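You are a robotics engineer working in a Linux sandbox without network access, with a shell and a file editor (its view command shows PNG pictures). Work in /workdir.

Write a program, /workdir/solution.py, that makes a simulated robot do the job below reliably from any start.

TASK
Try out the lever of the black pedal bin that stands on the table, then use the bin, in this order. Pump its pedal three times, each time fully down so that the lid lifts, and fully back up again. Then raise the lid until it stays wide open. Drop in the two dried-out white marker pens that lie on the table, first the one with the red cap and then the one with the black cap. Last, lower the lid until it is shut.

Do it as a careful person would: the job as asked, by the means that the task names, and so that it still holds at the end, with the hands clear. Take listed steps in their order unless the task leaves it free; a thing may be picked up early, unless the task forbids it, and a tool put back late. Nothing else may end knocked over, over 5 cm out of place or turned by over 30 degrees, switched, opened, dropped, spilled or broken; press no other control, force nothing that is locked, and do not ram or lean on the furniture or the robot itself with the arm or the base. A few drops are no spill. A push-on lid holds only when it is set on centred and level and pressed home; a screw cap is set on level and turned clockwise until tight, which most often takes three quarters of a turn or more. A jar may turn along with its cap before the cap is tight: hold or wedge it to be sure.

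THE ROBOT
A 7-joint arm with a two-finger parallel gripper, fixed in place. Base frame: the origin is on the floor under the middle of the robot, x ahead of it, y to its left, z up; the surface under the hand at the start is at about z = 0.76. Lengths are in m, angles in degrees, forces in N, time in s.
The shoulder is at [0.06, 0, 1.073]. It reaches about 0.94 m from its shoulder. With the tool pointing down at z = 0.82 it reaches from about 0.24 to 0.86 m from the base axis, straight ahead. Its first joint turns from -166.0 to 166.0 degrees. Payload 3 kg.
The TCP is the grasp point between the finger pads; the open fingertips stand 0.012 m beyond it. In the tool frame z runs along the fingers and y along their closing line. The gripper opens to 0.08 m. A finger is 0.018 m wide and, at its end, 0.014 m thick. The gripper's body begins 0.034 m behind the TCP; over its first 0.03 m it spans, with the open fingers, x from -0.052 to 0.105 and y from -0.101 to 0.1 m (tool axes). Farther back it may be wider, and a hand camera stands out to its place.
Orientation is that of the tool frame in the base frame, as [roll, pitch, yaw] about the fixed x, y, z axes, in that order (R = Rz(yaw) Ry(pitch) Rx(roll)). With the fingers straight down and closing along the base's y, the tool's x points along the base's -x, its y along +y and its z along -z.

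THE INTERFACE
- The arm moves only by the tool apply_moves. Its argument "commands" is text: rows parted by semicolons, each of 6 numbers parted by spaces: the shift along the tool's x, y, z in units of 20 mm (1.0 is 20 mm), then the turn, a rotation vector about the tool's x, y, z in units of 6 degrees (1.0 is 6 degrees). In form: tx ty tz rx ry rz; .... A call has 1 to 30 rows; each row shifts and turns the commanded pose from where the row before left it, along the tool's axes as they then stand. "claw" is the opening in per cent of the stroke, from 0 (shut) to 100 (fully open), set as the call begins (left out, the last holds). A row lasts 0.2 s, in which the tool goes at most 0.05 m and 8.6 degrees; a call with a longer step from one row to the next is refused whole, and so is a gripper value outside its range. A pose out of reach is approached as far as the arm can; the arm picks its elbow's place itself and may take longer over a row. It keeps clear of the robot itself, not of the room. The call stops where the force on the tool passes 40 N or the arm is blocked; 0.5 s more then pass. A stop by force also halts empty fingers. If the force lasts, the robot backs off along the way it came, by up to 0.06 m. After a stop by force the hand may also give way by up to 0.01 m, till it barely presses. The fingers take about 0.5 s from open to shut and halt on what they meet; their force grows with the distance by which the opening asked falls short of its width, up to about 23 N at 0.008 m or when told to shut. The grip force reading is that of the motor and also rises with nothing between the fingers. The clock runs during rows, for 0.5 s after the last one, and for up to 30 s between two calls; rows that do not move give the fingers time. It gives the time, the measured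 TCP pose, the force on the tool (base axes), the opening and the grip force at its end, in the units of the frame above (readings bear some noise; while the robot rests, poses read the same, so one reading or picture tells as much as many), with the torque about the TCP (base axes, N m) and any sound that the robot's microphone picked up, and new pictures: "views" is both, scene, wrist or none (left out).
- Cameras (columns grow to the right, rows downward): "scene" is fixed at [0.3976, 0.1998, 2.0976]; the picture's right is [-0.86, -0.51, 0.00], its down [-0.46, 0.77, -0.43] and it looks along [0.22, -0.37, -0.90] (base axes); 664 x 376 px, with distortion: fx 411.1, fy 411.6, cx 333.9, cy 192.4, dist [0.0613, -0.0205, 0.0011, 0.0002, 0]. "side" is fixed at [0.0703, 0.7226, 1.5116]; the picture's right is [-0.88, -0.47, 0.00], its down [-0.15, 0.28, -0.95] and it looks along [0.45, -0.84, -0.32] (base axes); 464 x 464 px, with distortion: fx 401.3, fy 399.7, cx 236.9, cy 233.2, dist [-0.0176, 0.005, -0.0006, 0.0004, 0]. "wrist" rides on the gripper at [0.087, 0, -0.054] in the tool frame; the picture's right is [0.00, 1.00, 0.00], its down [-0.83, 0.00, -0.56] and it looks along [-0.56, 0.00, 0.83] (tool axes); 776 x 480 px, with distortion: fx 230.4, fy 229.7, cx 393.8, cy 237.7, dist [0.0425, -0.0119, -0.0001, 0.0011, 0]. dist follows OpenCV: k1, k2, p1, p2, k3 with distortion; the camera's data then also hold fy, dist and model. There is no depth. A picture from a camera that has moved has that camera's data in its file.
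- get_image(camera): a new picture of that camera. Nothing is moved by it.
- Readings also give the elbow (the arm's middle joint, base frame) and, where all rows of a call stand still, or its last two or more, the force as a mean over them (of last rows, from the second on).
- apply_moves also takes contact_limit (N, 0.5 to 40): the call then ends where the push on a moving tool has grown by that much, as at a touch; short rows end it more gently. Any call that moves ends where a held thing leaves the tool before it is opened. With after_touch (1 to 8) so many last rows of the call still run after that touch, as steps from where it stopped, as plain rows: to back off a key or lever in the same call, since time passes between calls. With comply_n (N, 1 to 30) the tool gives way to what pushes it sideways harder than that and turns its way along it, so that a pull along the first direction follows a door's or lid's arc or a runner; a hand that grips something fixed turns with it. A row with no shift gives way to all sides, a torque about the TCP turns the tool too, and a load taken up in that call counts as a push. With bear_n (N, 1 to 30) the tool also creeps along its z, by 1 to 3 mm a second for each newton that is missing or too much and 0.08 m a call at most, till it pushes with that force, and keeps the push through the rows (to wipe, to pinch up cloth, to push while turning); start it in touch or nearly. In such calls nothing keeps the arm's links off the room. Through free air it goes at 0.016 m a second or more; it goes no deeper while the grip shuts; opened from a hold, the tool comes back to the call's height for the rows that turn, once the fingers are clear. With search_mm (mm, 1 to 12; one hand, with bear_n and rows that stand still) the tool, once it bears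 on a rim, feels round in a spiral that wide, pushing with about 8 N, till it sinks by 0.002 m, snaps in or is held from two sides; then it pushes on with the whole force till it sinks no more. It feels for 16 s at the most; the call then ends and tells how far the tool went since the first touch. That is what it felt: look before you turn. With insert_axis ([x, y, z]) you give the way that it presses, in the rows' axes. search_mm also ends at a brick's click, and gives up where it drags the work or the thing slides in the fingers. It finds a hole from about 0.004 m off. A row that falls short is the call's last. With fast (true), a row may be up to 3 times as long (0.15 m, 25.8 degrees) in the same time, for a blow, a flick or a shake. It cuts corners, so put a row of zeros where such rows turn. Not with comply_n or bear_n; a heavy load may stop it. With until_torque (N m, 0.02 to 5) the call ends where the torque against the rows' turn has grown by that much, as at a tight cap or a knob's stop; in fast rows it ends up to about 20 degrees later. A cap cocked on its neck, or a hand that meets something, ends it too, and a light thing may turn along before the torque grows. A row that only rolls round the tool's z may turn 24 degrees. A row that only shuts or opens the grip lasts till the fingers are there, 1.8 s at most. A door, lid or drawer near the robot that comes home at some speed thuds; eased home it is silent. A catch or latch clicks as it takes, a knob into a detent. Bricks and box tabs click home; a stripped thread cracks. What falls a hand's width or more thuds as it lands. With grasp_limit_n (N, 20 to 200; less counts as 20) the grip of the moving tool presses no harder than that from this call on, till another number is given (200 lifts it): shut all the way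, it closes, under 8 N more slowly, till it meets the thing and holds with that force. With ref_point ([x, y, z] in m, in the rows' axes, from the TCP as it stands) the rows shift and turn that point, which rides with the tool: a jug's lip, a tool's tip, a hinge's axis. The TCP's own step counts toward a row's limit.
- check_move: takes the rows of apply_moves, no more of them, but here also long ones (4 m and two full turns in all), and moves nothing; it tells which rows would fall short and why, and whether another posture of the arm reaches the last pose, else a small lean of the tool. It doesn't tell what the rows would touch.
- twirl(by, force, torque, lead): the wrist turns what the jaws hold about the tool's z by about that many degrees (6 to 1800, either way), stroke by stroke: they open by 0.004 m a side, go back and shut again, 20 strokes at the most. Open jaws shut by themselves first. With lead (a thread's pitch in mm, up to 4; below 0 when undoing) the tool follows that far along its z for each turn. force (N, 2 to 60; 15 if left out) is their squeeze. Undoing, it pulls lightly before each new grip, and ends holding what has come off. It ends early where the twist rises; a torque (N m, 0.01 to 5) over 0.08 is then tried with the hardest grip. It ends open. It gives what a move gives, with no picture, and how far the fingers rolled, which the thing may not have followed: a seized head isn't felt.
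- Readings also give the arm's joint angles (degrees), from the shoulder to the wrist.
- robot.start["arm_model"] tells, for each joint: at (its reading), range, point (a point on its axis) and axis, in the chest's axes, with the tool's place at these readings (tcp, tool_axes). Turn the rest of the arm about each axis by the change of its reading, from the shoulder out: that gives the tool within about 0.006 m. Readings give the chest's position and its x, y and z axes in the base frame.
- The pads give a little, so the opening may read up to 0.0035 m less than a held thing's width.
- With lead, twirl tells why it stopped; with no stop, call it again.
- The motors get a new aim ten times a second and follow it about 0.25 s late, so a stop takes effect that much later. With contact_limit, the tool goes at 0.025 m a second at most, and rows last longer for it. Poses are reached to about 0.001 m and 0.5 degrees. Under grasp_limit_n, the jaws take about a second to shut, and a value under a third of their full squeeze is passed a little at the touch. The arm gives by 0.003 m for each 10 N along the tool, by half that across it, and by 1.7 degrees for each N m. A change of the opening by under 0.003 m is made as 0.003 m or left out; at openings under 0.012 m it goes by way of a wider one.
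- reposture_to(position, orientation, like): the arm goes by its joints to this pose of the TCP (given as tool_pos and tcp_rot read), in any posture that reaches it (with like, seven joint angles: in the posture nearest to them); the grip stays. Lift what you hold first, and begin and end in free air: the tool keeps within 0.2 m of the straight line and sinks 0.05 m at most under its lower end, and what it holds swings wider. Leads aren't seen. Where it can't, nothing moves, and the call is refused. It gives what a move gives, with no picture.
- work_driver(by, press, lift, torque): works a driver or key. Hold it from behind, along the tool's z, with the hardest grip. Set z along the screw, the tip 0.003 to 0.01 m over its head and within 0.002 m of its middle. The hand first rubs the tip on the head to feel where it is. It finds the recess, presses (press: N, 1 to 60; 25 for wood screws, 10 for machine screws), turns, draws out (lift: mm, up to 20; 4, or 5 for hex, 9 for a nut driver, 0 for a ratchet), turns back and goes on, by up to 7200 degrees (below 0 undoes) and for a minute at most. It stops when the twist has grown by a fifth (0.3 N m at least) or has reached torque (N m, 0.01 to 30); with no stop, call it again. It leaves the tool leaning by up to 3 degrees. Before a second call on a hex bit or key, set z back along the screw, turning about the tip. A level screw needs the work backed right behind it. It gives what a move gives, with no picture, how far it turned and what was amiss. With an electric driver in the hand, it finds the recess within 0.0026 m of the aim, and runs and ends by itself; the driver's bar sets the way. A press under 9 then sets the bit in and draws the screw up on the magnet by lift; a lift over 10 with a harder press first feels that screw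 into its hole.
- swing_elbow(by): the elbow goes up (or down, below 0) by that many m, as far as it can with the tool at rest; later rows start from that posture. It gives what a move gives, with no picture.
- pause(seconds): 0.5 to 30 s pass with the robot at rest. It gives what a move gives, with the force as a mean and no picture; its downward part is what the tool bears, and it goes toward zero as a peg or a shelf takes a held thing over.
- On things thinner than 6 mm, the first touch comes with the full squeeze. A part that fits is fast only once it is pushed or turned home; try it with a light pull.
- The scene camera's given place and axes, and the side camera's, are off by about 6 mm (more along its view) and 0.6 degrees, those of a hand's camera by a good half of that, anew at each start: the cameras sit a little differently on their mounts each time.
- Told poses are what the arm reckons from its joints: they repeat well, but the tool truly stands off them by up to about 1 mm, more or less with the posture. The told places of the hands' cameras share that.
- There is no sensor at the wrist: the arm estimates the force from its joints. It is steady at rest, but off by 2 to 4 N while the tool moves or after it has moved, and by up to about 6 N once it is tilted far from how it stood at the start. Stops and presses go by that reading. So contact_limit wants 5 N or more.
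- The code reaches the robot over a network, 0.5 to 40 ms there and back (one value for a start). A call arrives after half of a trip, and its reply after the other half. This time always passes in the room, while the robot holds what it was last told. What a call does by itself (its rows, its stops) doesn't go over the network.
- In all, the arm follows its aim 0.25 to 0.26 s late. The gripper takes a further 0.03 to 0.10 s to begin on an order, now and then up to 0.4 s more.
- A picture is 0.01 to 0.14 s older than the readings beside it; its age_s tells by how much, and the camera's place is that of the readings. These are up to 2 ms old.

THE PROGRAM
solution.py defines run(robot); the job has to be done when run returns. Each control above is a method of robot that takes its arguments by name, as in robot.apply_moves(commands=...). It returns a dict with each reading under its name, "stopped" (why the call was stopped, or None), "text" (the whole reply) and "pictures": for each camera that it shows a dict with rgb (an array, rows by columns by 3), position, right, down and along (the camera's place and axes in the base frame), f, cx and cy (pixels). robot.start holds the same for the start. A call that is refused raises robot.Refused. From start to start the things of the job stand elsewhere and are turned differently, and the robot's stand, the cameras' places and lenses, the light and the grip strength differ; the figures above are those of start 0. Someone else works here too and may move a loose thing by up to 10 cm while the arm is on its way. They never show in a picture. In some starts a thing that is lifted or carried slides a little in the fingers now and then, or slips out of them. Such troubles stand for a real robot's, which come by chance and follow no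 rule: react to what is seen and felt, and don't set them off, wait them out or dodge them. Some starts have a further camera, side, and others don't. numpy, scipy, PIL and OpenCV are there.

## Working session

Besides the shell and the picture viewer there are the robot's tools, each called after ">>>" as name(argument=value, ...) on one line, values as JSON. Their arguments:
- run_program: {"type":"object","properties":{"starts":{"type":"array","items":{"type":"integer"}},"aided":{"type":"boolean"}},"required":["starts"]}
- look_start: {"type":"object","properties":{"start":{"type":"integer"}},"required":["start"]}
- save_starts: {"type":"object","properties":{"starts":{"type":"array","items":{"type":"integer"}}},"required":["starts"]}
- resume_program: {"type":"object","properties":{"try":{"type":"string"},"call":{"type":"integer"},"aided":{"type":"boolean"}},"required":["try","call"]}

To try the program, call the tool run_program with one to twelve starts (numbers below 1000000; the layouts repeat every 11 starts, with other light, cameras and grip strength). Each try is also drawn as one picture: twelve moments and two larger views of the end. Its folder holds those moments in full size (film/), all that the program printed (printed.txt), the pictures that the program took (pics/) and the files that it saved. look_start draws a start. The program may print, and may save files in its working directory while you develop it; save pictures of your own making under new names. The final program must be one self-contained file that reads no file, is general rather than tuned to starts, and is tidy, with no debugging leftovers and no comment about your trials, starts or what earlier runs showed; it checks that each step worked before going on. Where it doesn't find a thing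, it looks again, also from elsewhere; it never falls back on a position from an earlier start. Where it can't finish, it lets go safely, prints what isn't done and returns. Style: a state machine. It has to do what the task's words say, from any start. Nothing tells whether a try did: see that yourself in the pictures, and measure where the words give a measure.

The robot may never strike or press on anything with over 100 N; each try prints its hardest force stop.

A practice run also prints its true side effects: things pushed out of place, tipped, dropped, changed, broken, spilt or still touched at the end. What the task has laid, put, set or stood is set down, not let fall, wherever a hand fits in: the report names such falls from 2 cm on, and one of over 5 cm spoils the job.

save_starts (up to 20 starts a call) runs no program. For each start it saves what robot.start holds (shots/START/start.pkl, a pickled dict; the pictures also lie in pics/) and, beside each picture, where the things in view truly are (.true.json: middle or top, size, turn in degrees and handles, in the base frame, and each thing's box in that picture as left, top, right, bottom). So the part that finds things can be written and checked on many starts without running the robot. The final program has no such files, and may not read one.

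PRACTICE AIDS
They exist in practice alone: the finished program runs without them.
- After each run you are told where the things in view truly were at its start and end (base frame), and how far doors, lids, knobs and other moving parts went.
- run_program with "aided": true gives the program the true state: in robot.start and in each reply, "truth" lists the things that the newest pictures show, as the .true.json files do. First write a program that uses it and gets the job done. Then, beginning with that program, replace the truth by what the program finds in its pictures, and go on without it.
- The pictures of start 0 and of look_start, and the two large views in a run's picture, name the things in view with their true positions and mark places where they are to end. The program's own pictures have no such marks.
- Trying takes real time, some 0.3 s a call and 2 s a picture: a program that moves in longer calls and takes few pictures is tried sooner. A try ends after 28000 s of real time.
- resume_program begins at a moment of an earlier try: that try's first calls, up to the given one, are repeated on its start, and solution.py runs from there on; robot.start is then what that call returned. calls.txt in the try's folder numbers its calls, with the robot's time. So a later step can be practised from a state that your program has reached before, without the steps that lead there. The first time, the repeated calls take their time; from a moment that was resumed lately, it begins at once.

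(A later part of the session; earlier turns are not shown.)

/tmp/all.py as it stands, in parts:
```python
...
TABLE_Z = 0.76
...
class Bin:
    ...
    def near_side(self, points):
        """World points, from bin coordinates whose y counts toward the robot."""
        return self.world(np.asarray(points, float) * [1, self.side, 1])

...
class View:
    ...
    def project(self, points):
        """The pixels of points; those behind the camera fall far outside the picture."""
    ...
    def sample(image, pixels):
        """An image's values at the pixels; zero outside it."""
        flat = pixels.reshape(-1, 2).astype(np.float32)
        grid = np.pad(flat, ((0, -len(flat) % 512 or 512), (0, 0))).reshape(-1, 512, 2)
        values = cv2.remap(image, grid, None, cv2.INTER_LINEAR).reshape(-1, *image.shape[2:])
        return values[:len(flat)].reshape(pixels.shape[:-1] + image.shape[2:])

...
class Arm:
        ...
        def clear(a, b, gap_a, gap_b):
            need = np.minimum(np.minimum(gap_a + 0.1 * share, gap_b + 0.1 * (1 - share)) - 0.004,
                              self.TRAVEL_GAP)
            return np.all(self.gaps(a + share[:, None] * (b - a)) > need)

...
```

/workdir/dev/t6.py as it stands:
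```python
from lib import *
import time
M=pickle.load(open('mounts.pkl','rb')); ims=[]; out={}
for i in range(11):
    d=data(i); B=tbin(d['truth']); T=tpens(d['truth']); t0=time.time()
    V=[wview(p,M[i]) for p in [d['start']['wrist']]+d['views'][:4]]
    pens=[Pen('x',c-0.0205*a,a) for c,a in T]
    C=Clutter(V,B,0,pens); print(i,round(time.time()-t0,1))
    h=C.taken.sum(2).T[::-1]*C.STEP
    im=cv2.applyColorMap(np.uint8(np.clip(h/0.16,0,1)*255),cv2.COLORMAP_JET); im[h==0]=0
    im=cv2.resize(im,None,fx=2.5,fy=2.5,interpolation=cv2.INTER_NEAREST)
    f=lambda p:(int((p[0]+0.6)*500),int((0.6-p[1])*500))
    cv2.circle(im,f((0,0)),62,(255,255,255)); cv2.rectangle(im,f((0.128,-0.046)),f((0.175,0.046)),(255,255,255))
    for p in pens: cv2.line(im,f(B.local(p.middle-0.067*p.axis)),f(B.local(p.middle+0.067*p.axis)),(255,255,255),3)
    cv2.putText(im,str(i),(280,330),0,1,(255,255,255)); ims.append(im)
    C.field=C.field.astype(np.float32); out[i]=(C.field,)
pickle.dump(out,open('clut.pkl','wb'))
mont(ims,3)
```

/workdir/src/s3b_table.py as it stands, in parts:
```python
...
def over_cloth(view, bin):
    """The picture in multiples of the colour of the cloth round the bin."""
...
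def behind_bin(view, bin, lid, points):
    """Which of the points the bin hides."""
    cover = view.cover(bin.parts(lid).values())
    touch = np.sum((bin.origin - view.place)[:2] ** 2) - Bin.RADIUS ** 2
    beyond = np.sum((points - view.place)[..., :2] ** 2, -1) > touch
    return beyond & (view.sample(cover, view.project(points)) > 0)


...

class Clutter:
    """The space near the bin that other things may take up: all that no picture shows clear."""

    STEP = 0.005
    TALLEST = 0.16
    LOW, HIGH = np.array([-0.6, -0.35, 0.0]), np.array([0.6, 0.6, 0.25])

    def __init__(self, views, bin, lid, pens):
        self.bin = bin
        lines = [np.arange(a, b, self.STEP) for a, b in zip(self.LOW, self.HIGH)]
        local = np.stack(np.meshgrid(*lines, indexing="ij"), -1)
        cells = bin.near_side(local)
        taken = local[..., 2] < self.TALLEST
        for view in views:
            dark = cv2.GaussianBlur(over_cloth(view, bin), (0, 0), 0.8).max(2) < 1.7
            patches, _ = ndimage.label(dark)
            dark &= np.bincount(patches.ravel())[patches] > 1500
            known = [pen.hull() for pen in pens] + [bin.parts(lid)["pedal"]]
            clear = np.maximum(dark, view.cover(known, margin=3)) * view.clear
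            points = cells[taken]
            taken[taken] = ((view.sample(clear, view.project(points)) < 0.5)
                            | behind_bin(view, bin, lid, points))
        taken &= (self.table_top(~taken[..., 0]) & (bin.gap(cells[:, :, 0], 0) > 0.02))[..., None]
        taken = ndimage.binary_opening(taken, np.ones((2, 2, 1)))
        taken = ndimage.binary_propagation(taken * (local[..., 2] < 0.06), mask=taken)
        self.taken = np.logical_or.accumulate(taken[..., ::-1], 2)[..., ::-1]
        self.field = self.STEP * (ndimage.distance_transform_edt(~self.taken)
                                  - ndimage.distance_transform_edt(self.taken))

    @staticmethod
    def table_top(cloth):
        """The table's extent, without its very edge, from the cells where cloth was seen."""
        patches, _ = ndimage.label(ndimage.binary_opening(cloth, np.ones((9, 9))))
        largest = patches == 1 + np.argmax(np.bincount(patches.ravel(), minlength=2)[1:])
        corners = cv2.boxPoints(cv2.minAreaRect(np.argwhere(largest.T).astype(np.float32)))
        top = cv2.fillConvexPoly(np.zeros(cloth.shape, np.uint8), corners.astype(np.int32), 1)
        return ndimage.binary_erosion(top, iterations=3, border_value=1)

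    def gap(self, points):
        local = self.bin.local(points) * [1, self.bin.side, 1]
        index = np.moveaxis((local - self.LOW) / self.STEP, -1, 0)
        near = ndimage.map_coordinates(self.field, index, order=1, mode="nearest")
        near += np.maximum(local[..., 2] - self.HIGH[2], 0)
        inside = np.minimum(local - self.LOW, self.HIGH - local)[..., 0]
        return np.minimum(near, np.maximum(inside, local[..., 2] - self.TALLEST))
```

View /workdir/view/a.png

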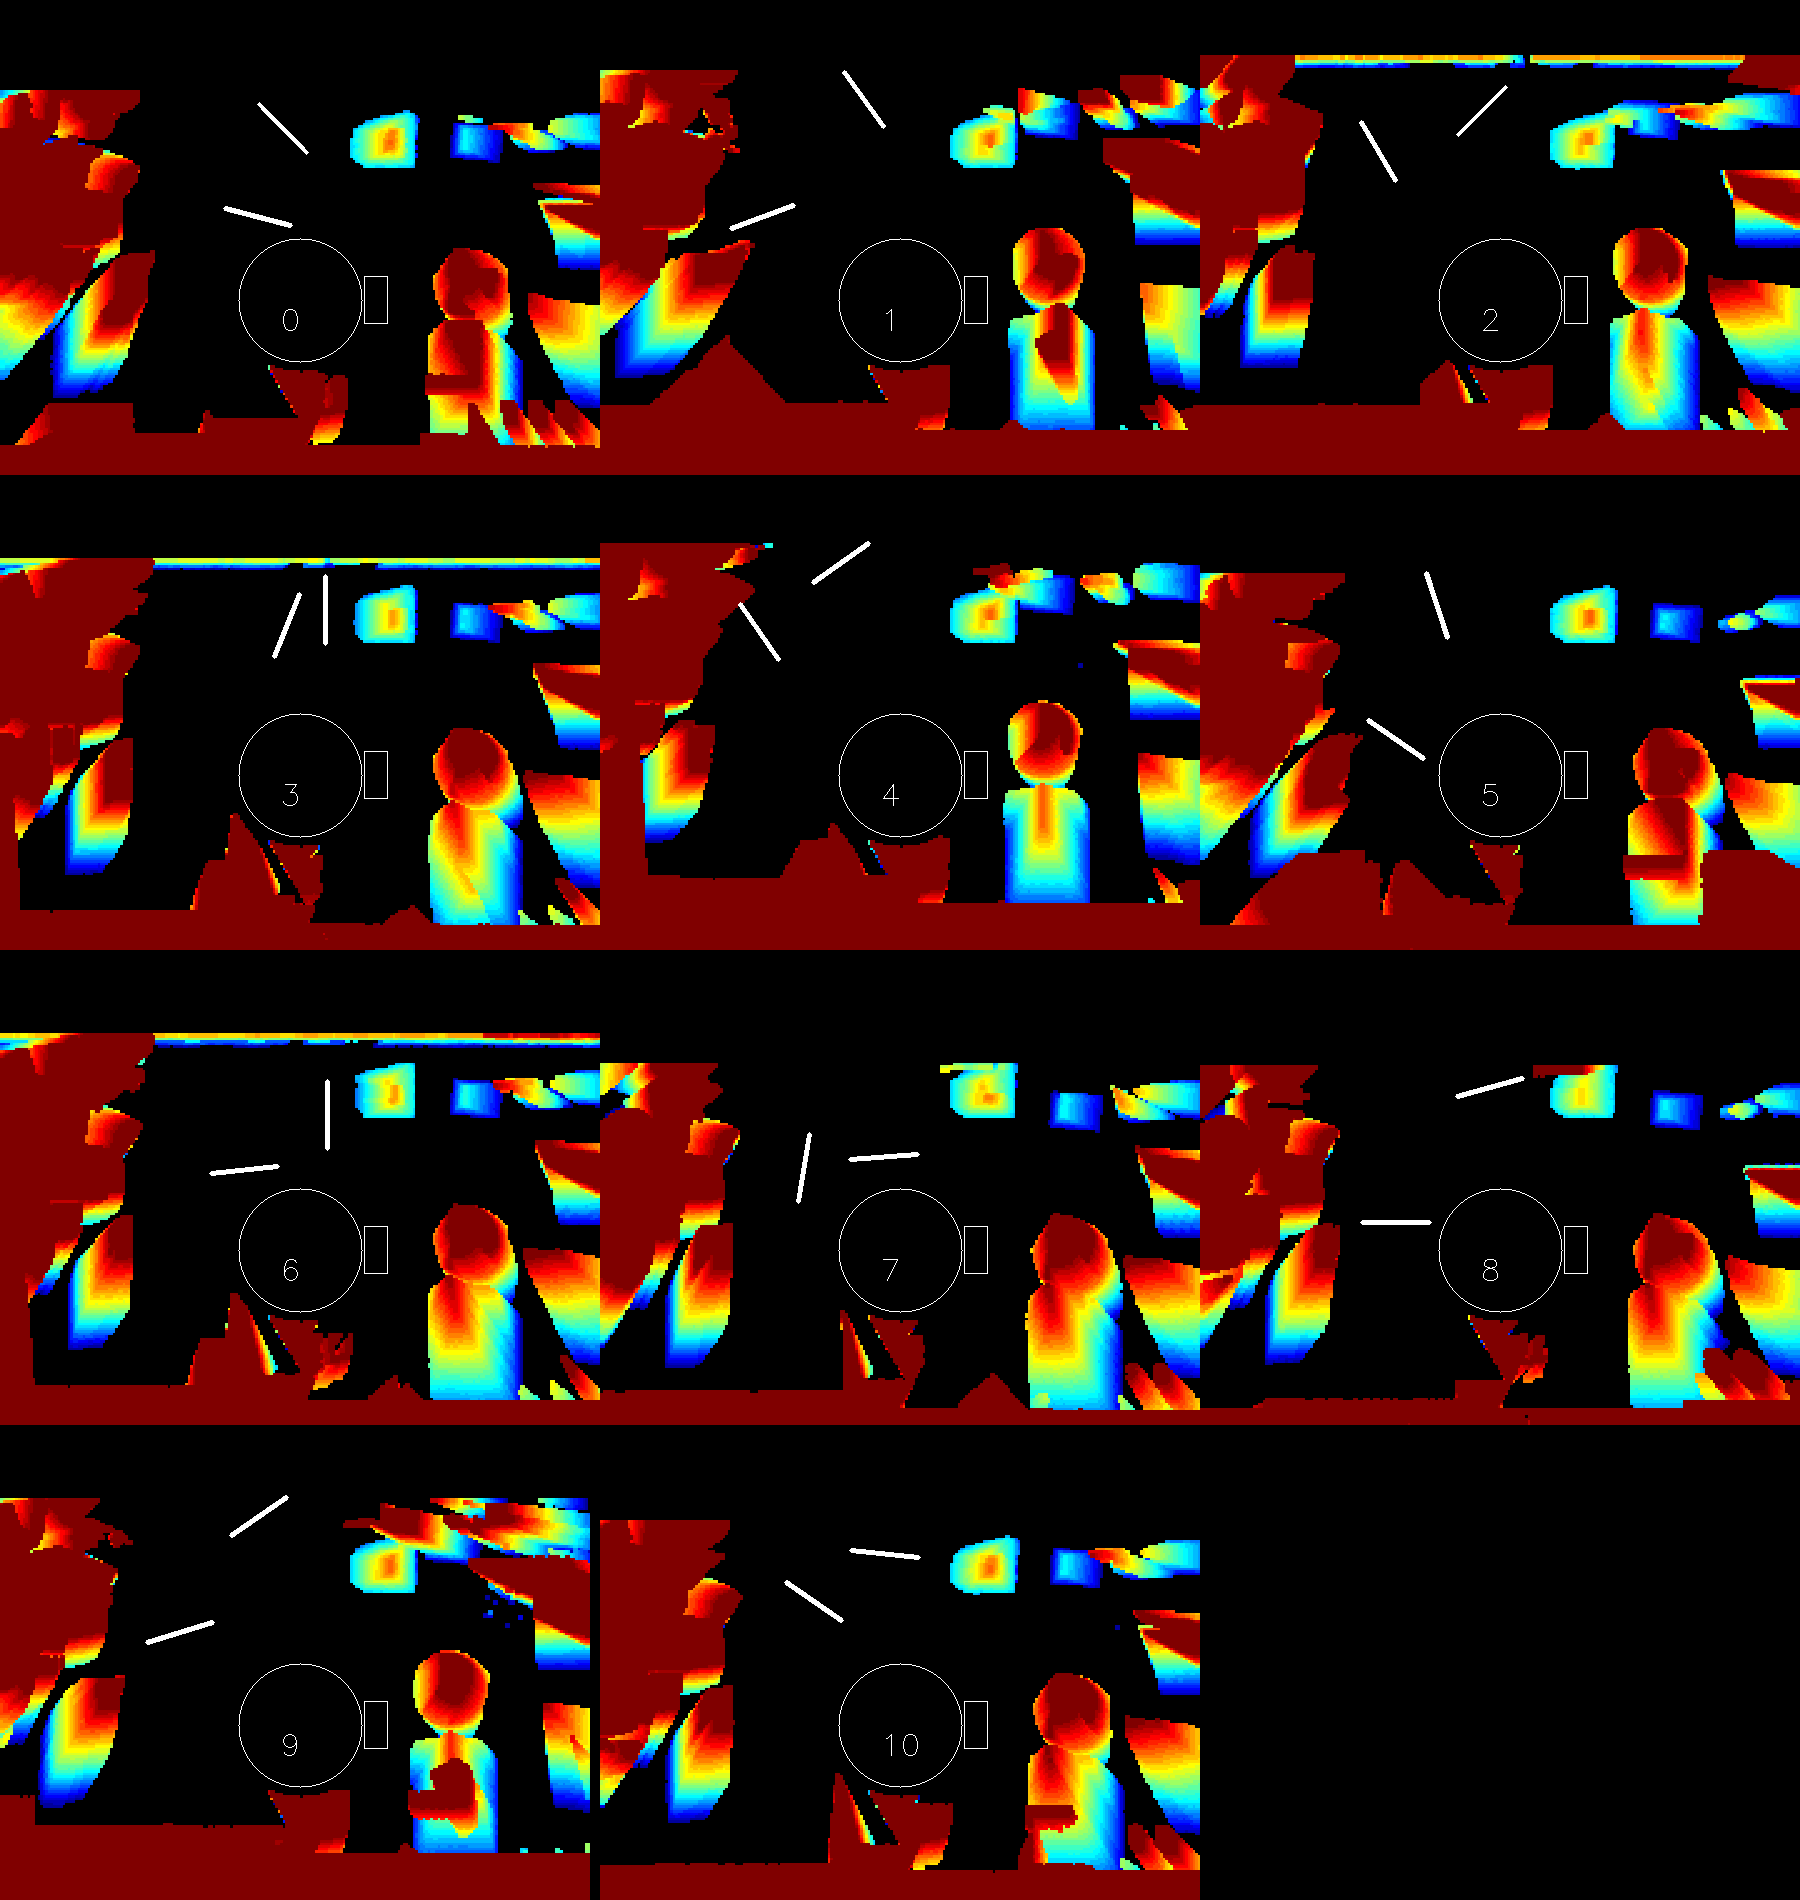

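```bash
cd /workdir && python3 - <<'E'
s=open('/workdir/src/s3b_table.py').read()
a=s.index('class Clutter:')
s=s[:a]+'''class Clutter:
    """The space near the bin that other things may take up: all that no picture shows clear."""

    STEP = 0.005
    TALLEST = 0.16
    LOW, HIGH = np.array([-0.6, -0.35, 0.0]), np.array([0.6, 0.6, 0.25])

    def __init__(self, bin):
        self.bin = bin
        lines = [np.arange(a, b, self.STEP) for a, b in zip(self.LOW, self.HIGH)]
        self.cells = bin.near_side(np.stack(np.meshgrid(*lines, indexing="ij"), -1))
        self.unseen = self.cells[..., 2] < TABLE_Z + self.TALLEST
        self.cloth_votes = np.zeros(self.unseen.shape[:2])
        self.field = None

    def carve(self, view, bin, lid):
        """Clear the space through which the picture shows dark cloth or the bin."""
        dark = cv2.GaussianBlur(over_cloth(view, bin), (0, 0), 0.8).max(2) < 1.7
        patches, _ = ndimage.label(dark)
        dark &= np.bincount(patches.ravel())[patches] > 1500
        verdicts = np.where(dark, 1, -1).astype(np.float32) * view.clear

        def verdict(points):
            return view.sample(verdicts, view.project(points)) * ~behind_bin(view, bin, lid, points)

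        self.cloth_votes += verdict(self.cells[:, :, 0])
        self.unseen[self.unseen] = verdict(self.cells[self.unseen]) < 0.5

    def table_top(self):
        """The table's extent, without its very edge."""
        patches, _ = ndimage.label(ndimage.binary_opening(self.cloth_votes > 0.5, np.ones((9, 9))))
        largest = patches == 1 + np.argmax(np.bincount(patches.ravel(), minlength=2)[1:])
        corners = cv2.boxPoints(cv2.minAreaRect(np.argwhere(largest.T).astype(np.float32)))
        top = cv2.fillConvexPoly(np.zeros(largest.shape, np.uint8), corners.astype(np.int32), 1)
        return ndimage.binary_erosion(top, iterations=3, border_value=1)

    def settle(self, bin, pens):
        """Work out the distances, leaving out the things that have a model of their own."""
        taken = self.unseen & self.table_top()[..., None]
        points = self.cells[taken]
        gaps = [bin.gap(points, 0.0)] + [pen.gap(points) for pen in pens]
        taken[taken] = np.min(gaps, 0) > 0.018
        taken = ndimage.binary_opening(taken, np.ones((2, 2, 1)))
        grounded = taken & (self.cells[..., 2] < TABLE_Z + 0.02)
        taken = ndimage.binary_propagation(grounded, np.ones((3, 3, 3)), taken)
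        self.taken = np.logical_or.accumulate(taken[..., ::-1], 2)[..., ::-1]
        self.field = self.STEP * (ndimage.distance_transform_edt(~self.taken)
                                  - ndimage.distance_transform_edt(self.taken))

    def gap(self, points):
        local = self.bin.local(points) * [1, self.bin.side, 1]
        index = np.moveaxis((local - self.LOW) / self.STEP, -1, 0)
        near = ndimage.map_coordinates(self.field, index, order=1, mode="nearest")
        near += np.maximum(local[..., 2] - self.HIGH[2], 0)
        inside = np.minimum(local - self.LOW, self.HIGH - local)[..., 0]
        return np.minimum(near, np.maximum(inside, local[..., 2] - self.TALLEST))


'''
open('/workdir/src/s3b_table.py','w').write(s)
s=open('/workdir/dev/t6.py').read()
s=s.replace("C=Clutter(V,B,0,pens);","C=Clutter(B); [C.carve(v,B,0) for v in V]; C.settle(B,pens);")
open('/workdir/dev/t6.py','w').write(s)
E
cd dev; python3 t6.py | tail -1; cat ../runs/004_start0/printed.txt | cut -c1-220 | head -60; cat ex3.py | head -70
```

```text
10 1.8
[0.15177442 0.06041491 0.06092334] [[ 0.83448867  0.24731978 -0.49240388]
 [ 0.23564313 -0.96795346 -0.08682409]
 [-0.49809735 -0.04357787 -0.8660254 ]]
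hub t 2.8 p [0.5042, 0.1499, 1.1601] rot [-177.0, 30.2, 105.7] F [0.8, 1.6, 0.2] w 0.08 q [-24.5, -18.3, 48.7, 120.3, -16.3, 79.2, 101.0] stop None
pre t 4.5 p [0.6431, 0.1337, 0.9703] rot [-177.2, 29.6, 105.7] F [1.9, 3.4, -1.3] w 0.08 q [-0.7, 20.0, 23.2, 109.5, -41.2, 65.7, 118.9] stop None
pre t 5.8 p [0.6937, 0.1021, 0.8317] rot [-177.3, 29.7, 105.7] F [1.4, 3.1, -0.6] w 0.08 q [14.5, 37.5, 0.7, 101.8, -40.1, 51.1, 118.8] stop None
0 t 7.0 p [0.6939, 0.1018, 0.8286] rot [-177.4, 29.7, 105.7] F [1.2, 1.7, -1.9] w 0.08 q [14.5, 37.8, 0.6, 101.9, -40.3, 50.7, 119.0] stop None
     {'pedal': -0.0, 'pedal bin lid': -0.0, 'pedal bin': [0.754, -0.05, 0.932]} [-0.14, 0.25, 0.03] 
1 t 8.2 p [0.6938, 0.1019, 0.8257] rot [-177.4, 29.7, 105.7] F [1.8, 0.9, 0.1] w 0.08 q [14.6, 38.2, 0.6, 101.8, -40.4, 50.5, 119.2] stop None
     {'pedal': -0.0, 'pedal bin lid': -0.0, 'pedal bin': [0.754, -0.05, 0.932]} [0.05, 0.37, 0.03] 
2 t 9.3 p [0.6938, 0.102, 0.8224] rot [-177.4, 29.7, 105.7] F [2.1, 1.8, 0.5] w 0.08 q [14.6, 38.6, 0.5, 101.7, -40.5, 50.2, 119.4] stop None
     {'pedal': -0.0, 'pedal bin lid': -0.0, 'pedal bin': [0.754, -0.05, 0.932]} [-0.02, 0.35, -0.02] 
3 t 10.5 p [0.6937, 0.1022, 0.8208] rot [-177.6, 29.7, 105.6] F [1.5, 2.0, 3.7] w 0.08 q [16.2, 38.7, -1.3, 101.8, -39.5, 49.4, 119.0] stop None
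     {'pedal': 0.0, 'pedal bin lid': -0.0, 'pedal bin': [0.754, -0.05, 0.932]} [0.06, 0.21, 0.02] 
4 t 11.6 p [0.6939, 0.1023, 0.8203] rot [-178.1, 29.7, 105.3] F [-1.5, 0.8, 9.8] w 0.0792 q [16.3, 38.7, -1.5, 102.0, -39.7, 48.9, 119.5] stop None
     {'pedal': 0.0, 'pedal bin lid': -0.0, 'pedal bin': [0.754, -0.05, 0.932]} [0.11, 0.01, 0.01] , 1.0]]
5 t 12.8 p [0.694, 0.1022, 0.8197] rot [-178.6, 29.7, 105.0] F [-1.9, 0.5, 13.0] w 0.0792 q [16.3, 38.6, -1.6, 102.3, -39.9, 48.3, 119.9] stop None
     {'pedal': 0.0, 'pedal bin lid': 0.0, 'pedal bin': [0.754, -0.05, 0.932]} [0.09, -0.16, 0.01] , 1.0]]
6 t 13.9 p [0.694, 0.1025, 0.8172] rot [-178.7, 29.7, 105.0] F [-2.2, 0.9, 12.9] w 0.0792 q [16.4, 38.9, -1.7, 102.2, -40.0, 48.0, 120.1] stop None
     {'pedal': 0.6, 'pedal bin lid': 6.3, 'pedal bin': [0.754, -0.05, 0.932]} [-0.02, -0.15, -0.01] , 1.0]]
7 t 15.0 p [0.6941, 0.1022, 0.8137] rot [-178.7, 29.7, 105.0] F [-2.7, 0.4, 12.7] w 0.0792 q [17.9, 39.3, -3.4, 102.2, -38.8, 47.4, 119.6] stop None
     {'pedal': 1.3, 'pedal bin lid': 14.1, 'pedal bin': [0.754, -0.05, 0.932]} [0.06, -0.22, 0.05] , 1.0]]
8 t 16.2 p [0.6941, 0.1023, 0.8104] rot [-178.6, 29.7, 105.0] F [-1.2, 1.0, 13.9] w 0.0792 q [17.9, 39.8, -3.5, 102.0, -38.9, 47.1, 119.8] stop None
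     {'pedal': 2.1, 'pedal bin lid': 22.3, 'pedal bin': [0.754, -0.05, 0.932]} [0.08, -0.09, -0.05] , 1.0]]
9 t 17.3 p [0.6941, 0.1021, 0.8067] rot [-178.5, 29.7, 105.0] F [-0.7, 0.8, 10.6] w 0.0792 q [18.0, 40.2, -3.5, 101.9, -38.9, 47.0, 119.9] stop None
     {'pedal': 2.9, 'pedal bin lid': 30.6, 'pedal bin': [0.754, -0.05, 0.932]} [-0.1, -0.04, -0.09] , 1.0]]
10 t 18.5 p [0.694, 0.1022, 0.8038] rot [-178.5, 29.7, 105.1] F [-0.8, 0.5, 9.1] w 0.0792 q [18.0, 40.6, -3.6, 101.7, -39.0, 46.8, 120.0] stop None
     {'pedal': 3.6, 'pedal bin lid': 37.8, 'pedal bin': [0.754, -0.05, 0.932]} [-0.16, -0.02, -0.06] , 1.0]]
11 t 19.6 p [0.6941, 0.102, 0.7995] rot [-178.3, 29.7, 105.2] F [0.4, 1.0, 9.5] w 0.0796 q [19.3, 41.1, -5.1, 101.6, -37.9, 46.1, 119.4] stop None
     {'pedal': 4.5, 'pedal bin lid': 47.6, 'pedal bin': [0.754, -0.05, 0.932]} [-0.08, 0.12, -0.02] , 1.0]]
heard: click
12 t 20.7 p [0.6941, 0.1017, 0.796] rot [-178.2, 29.7, 105.2] F [-0.9, 1.7, 8.9] w 0.0796 q [19.3, 41.5, -5.2, 101.4, -37.9, 46.0, 119.5] stop None
     {'pedal': 5.4, 'pedal bin lid': 56.2, 'pedal bin': [0.754, -0.05, 0.932]} [-0.02, -0.03, 0.05] 
13 t 21.9 p [0.6941, 0.1015, 0.7928] rot [-178.1, 29.7, 105.3] F [-0.2, 1.8, 7.4] w 0.0796 q [19.3, 41.9, -5.2, 101.3, -37.9, 45.9, 119.5] stop None
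     {'pedal': 6.0, 'pedal bin lid': 63.1, 'pedal bin': [0.754, -0.05, 0.932]} [-0.07, 0.06, 0.09] 
0 t 23.1 p [0.6941, 0.1017, 0.7955] rot [-177.5, 29.8, 105.7] F [-1.0, 2.6, 2.6] w 0.0796 q [19.3, 41.8, -5.1, 101.0, -37.6, 46.7, 118.9] stop None
     {'pedal': 5.5, 'pedal bin lid': 58.3, 'pedal bin': [0.754, -0.05, 0.932]} 
1 t 24.3 p [0.6942, 0.1021, 0.8021] rot [-177.7, 29.8, 105.6] F [-0.6, 1.2, 3.7] w 0.0796 q [19.3, 41.0, -5.1, 101.4, -37.5, 46.9, 118.7] stop None
     {'pedal': 4.1, 'pedal bin lid': 42.8, 'pedal bin': [0.754, -0.05, 0.932]} 
2 t 25.4 p [0.694, 0.1022, 0.8081] rot [-178.0, 29.8, 105.4] F [0.5, 3.1, 6.2] w 0.0796 q [19.4, 40.1, -5.1, 101.8, -37.5, 47.1, 118.7] stop None
     {'pedal': 2.7, 'pedal bin lid': 28.0, 'pedal bin': [0.754, -0.05, 0.932]} 
3 t 26.6 p [0.6937, 0.1022, 0.814] rot [-178.1, 29.8, 105.4] F [1.1, 2.2, 7.0] w 0.08 q [19.4, 39.4, -5.1, 102.1, -37.4, 47.3, 118.5] stop None
     {'pedal': 1.4, 'pedal bin lid': 14.8, 'pedal bin': [0.754, -0.05, 0.932]} 
4 t 27.7 p [0.6938, 0.1022, 0.8192] rot [-178.2, 29.8, 105.3] F [0.3, 1.3, 7.0] w 0.0796 q [19.4, 38.8, -5.1, 102.3, -37.2, 47.6, 118.2] stop None
     {'pedal': 0.2, 'pedal bin lid': 2.3, 'pedal bin': [0.754, -0.05, 0.932]} , 1.0]]
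5 t 28.8 p [0.6937, 0.102, 0.8207] rot [-177.6, 29.7, 105.6] F [3.3, 2.1, 0.4] w 0.08 q [19.4, 38.7, -4.9, 102.1, -36.9, 48.3, 117.6] stop None
     {'pedal': 0.0, 'pedal bin lid': -0.0, 'pedal bin': [0.754, -0.05, 0.932]}  thud
6 t 30.0 p [0.6935, 0.1019, 0.8241] rot [-177.2, 29.8, 105.8] F [2.2, 1.3, -1.4] w 0.08 q [19.3, 38.4, -4.8, 102.0, -36.6, 49.0, 117.1] stop None
     {'pedal': -0.0, 'pedal bin lid': -0.0, 'pedal bin': [0.754, -0.05, 0.932]} 
7 t 31.1 p [0.6936, 0.1018, 0.8295] rot [-177.2, 29.8, 105.8] F [0.9, 1.8, -3.2] w 0.08 q [19.4, 37.8, -4.8, 102.2, -36.5, 49.4, 116.8] stop None
     {'pedal': -0.0, 'pedal bin lid': -0.0, 'pedal bin': [0.754, -0.05, 0.932]} 
8 t 32.3 p [0.6935, 0.1019, 0.8344] rot [-177.2, 29.8, 105.8] F [0.5, 1.9, -3.0] w 0.08 q [19.4, 37.3, -4.7, 102.3, -36.3, 49.7, 116.6] stop None
     {'pedal': -0.0, 'pedal bin lid': -0.0, 'pedal bin': [0.754, -0.05, 0.932]} 
9 t 33.4 p [0.6935, 0.1016, 0.8392] rot [-177.2, 29.8, 105.8] F [1.5, 3.0, -2.1] w 0.08 q [19.3, 36.7, -4.7, 102.4, -36.2, 50.1, 116.3] stop None
     {'pedal': -0.0, 'pedal bin lid': -0.0, 'pedal bin': [0.754, -0.05, 0.932]} 
{'pedal': -0.0, 'pedal bin lid': -0.0, 'pedal bin': [0.754, -0.05, 0.932]} dict_keys(['stopped', 'text', 'taken', 'truth', 'pictures'])
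def st(r):
    t=r['truth']; t=t['things'] if isinstance(t,dict) else t
    return {o['name']:o.get('now',o['centre']) for o in t if 'pedal' in o['name']}
def run(robot):
    A=Arm(robot); c,B=truthbin(robot.start); W=lambda *v: c+B@np.array(v,float)
    lean,az,yaw,cy=30,10,15,0.016
    a=np.radians(az); Rb=rv(np.array([-np.sin(a),np.cos(a),0])*np.radians(lean))@rv([0,0,np.radians(yaw)])@np.diag([1,-1,-1.])
    off=np.array([0.009,0.047,0.012]); p=np.array([0.165,cy,0.044])-Rb@off
    print(p,Rb)
    R=B@Rb
    A.go(W(0.2,0.25,0.4),R); A.show('hub')
    A.go(W(*p)+B@[0.03,0.05,0.15],R); A.show('pre')
    A.go(W(*p)+[0,0,0.01],R,views='both'); A.show('pre')
    robot.get_image(camera='side')
    for k in range(14):
        r=A.send([np.r_[R.T@[0,0,-0.003]/0.02,0,0,0]]+[np.zeros(6)]*2,views='scene'); A.show(k); print('    ',st(r),r['wrist_torque'],r['text'].split('chest axes')[1][60:])
        if r['stopped'] or r['force'][2]>32: break
    robot.get_image(camera='side'); robot.get_image(camera='wrist')
    for k in range(10):
        r=A.send([np.r_[R.T@[0,0,0.005]/0.02,0,0,0]]+[np.zeros(6)]*2,views='scene'); A.show(k); print('    ',st(r),r['text'].split('chest axes')[1][60:])
    r=robot.pause(seconds=2); r=robot.get_image(camera='scene'); print(st(r), r.keys())
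    pickle.dump(A.log,open('log.pkl','wb'))
```

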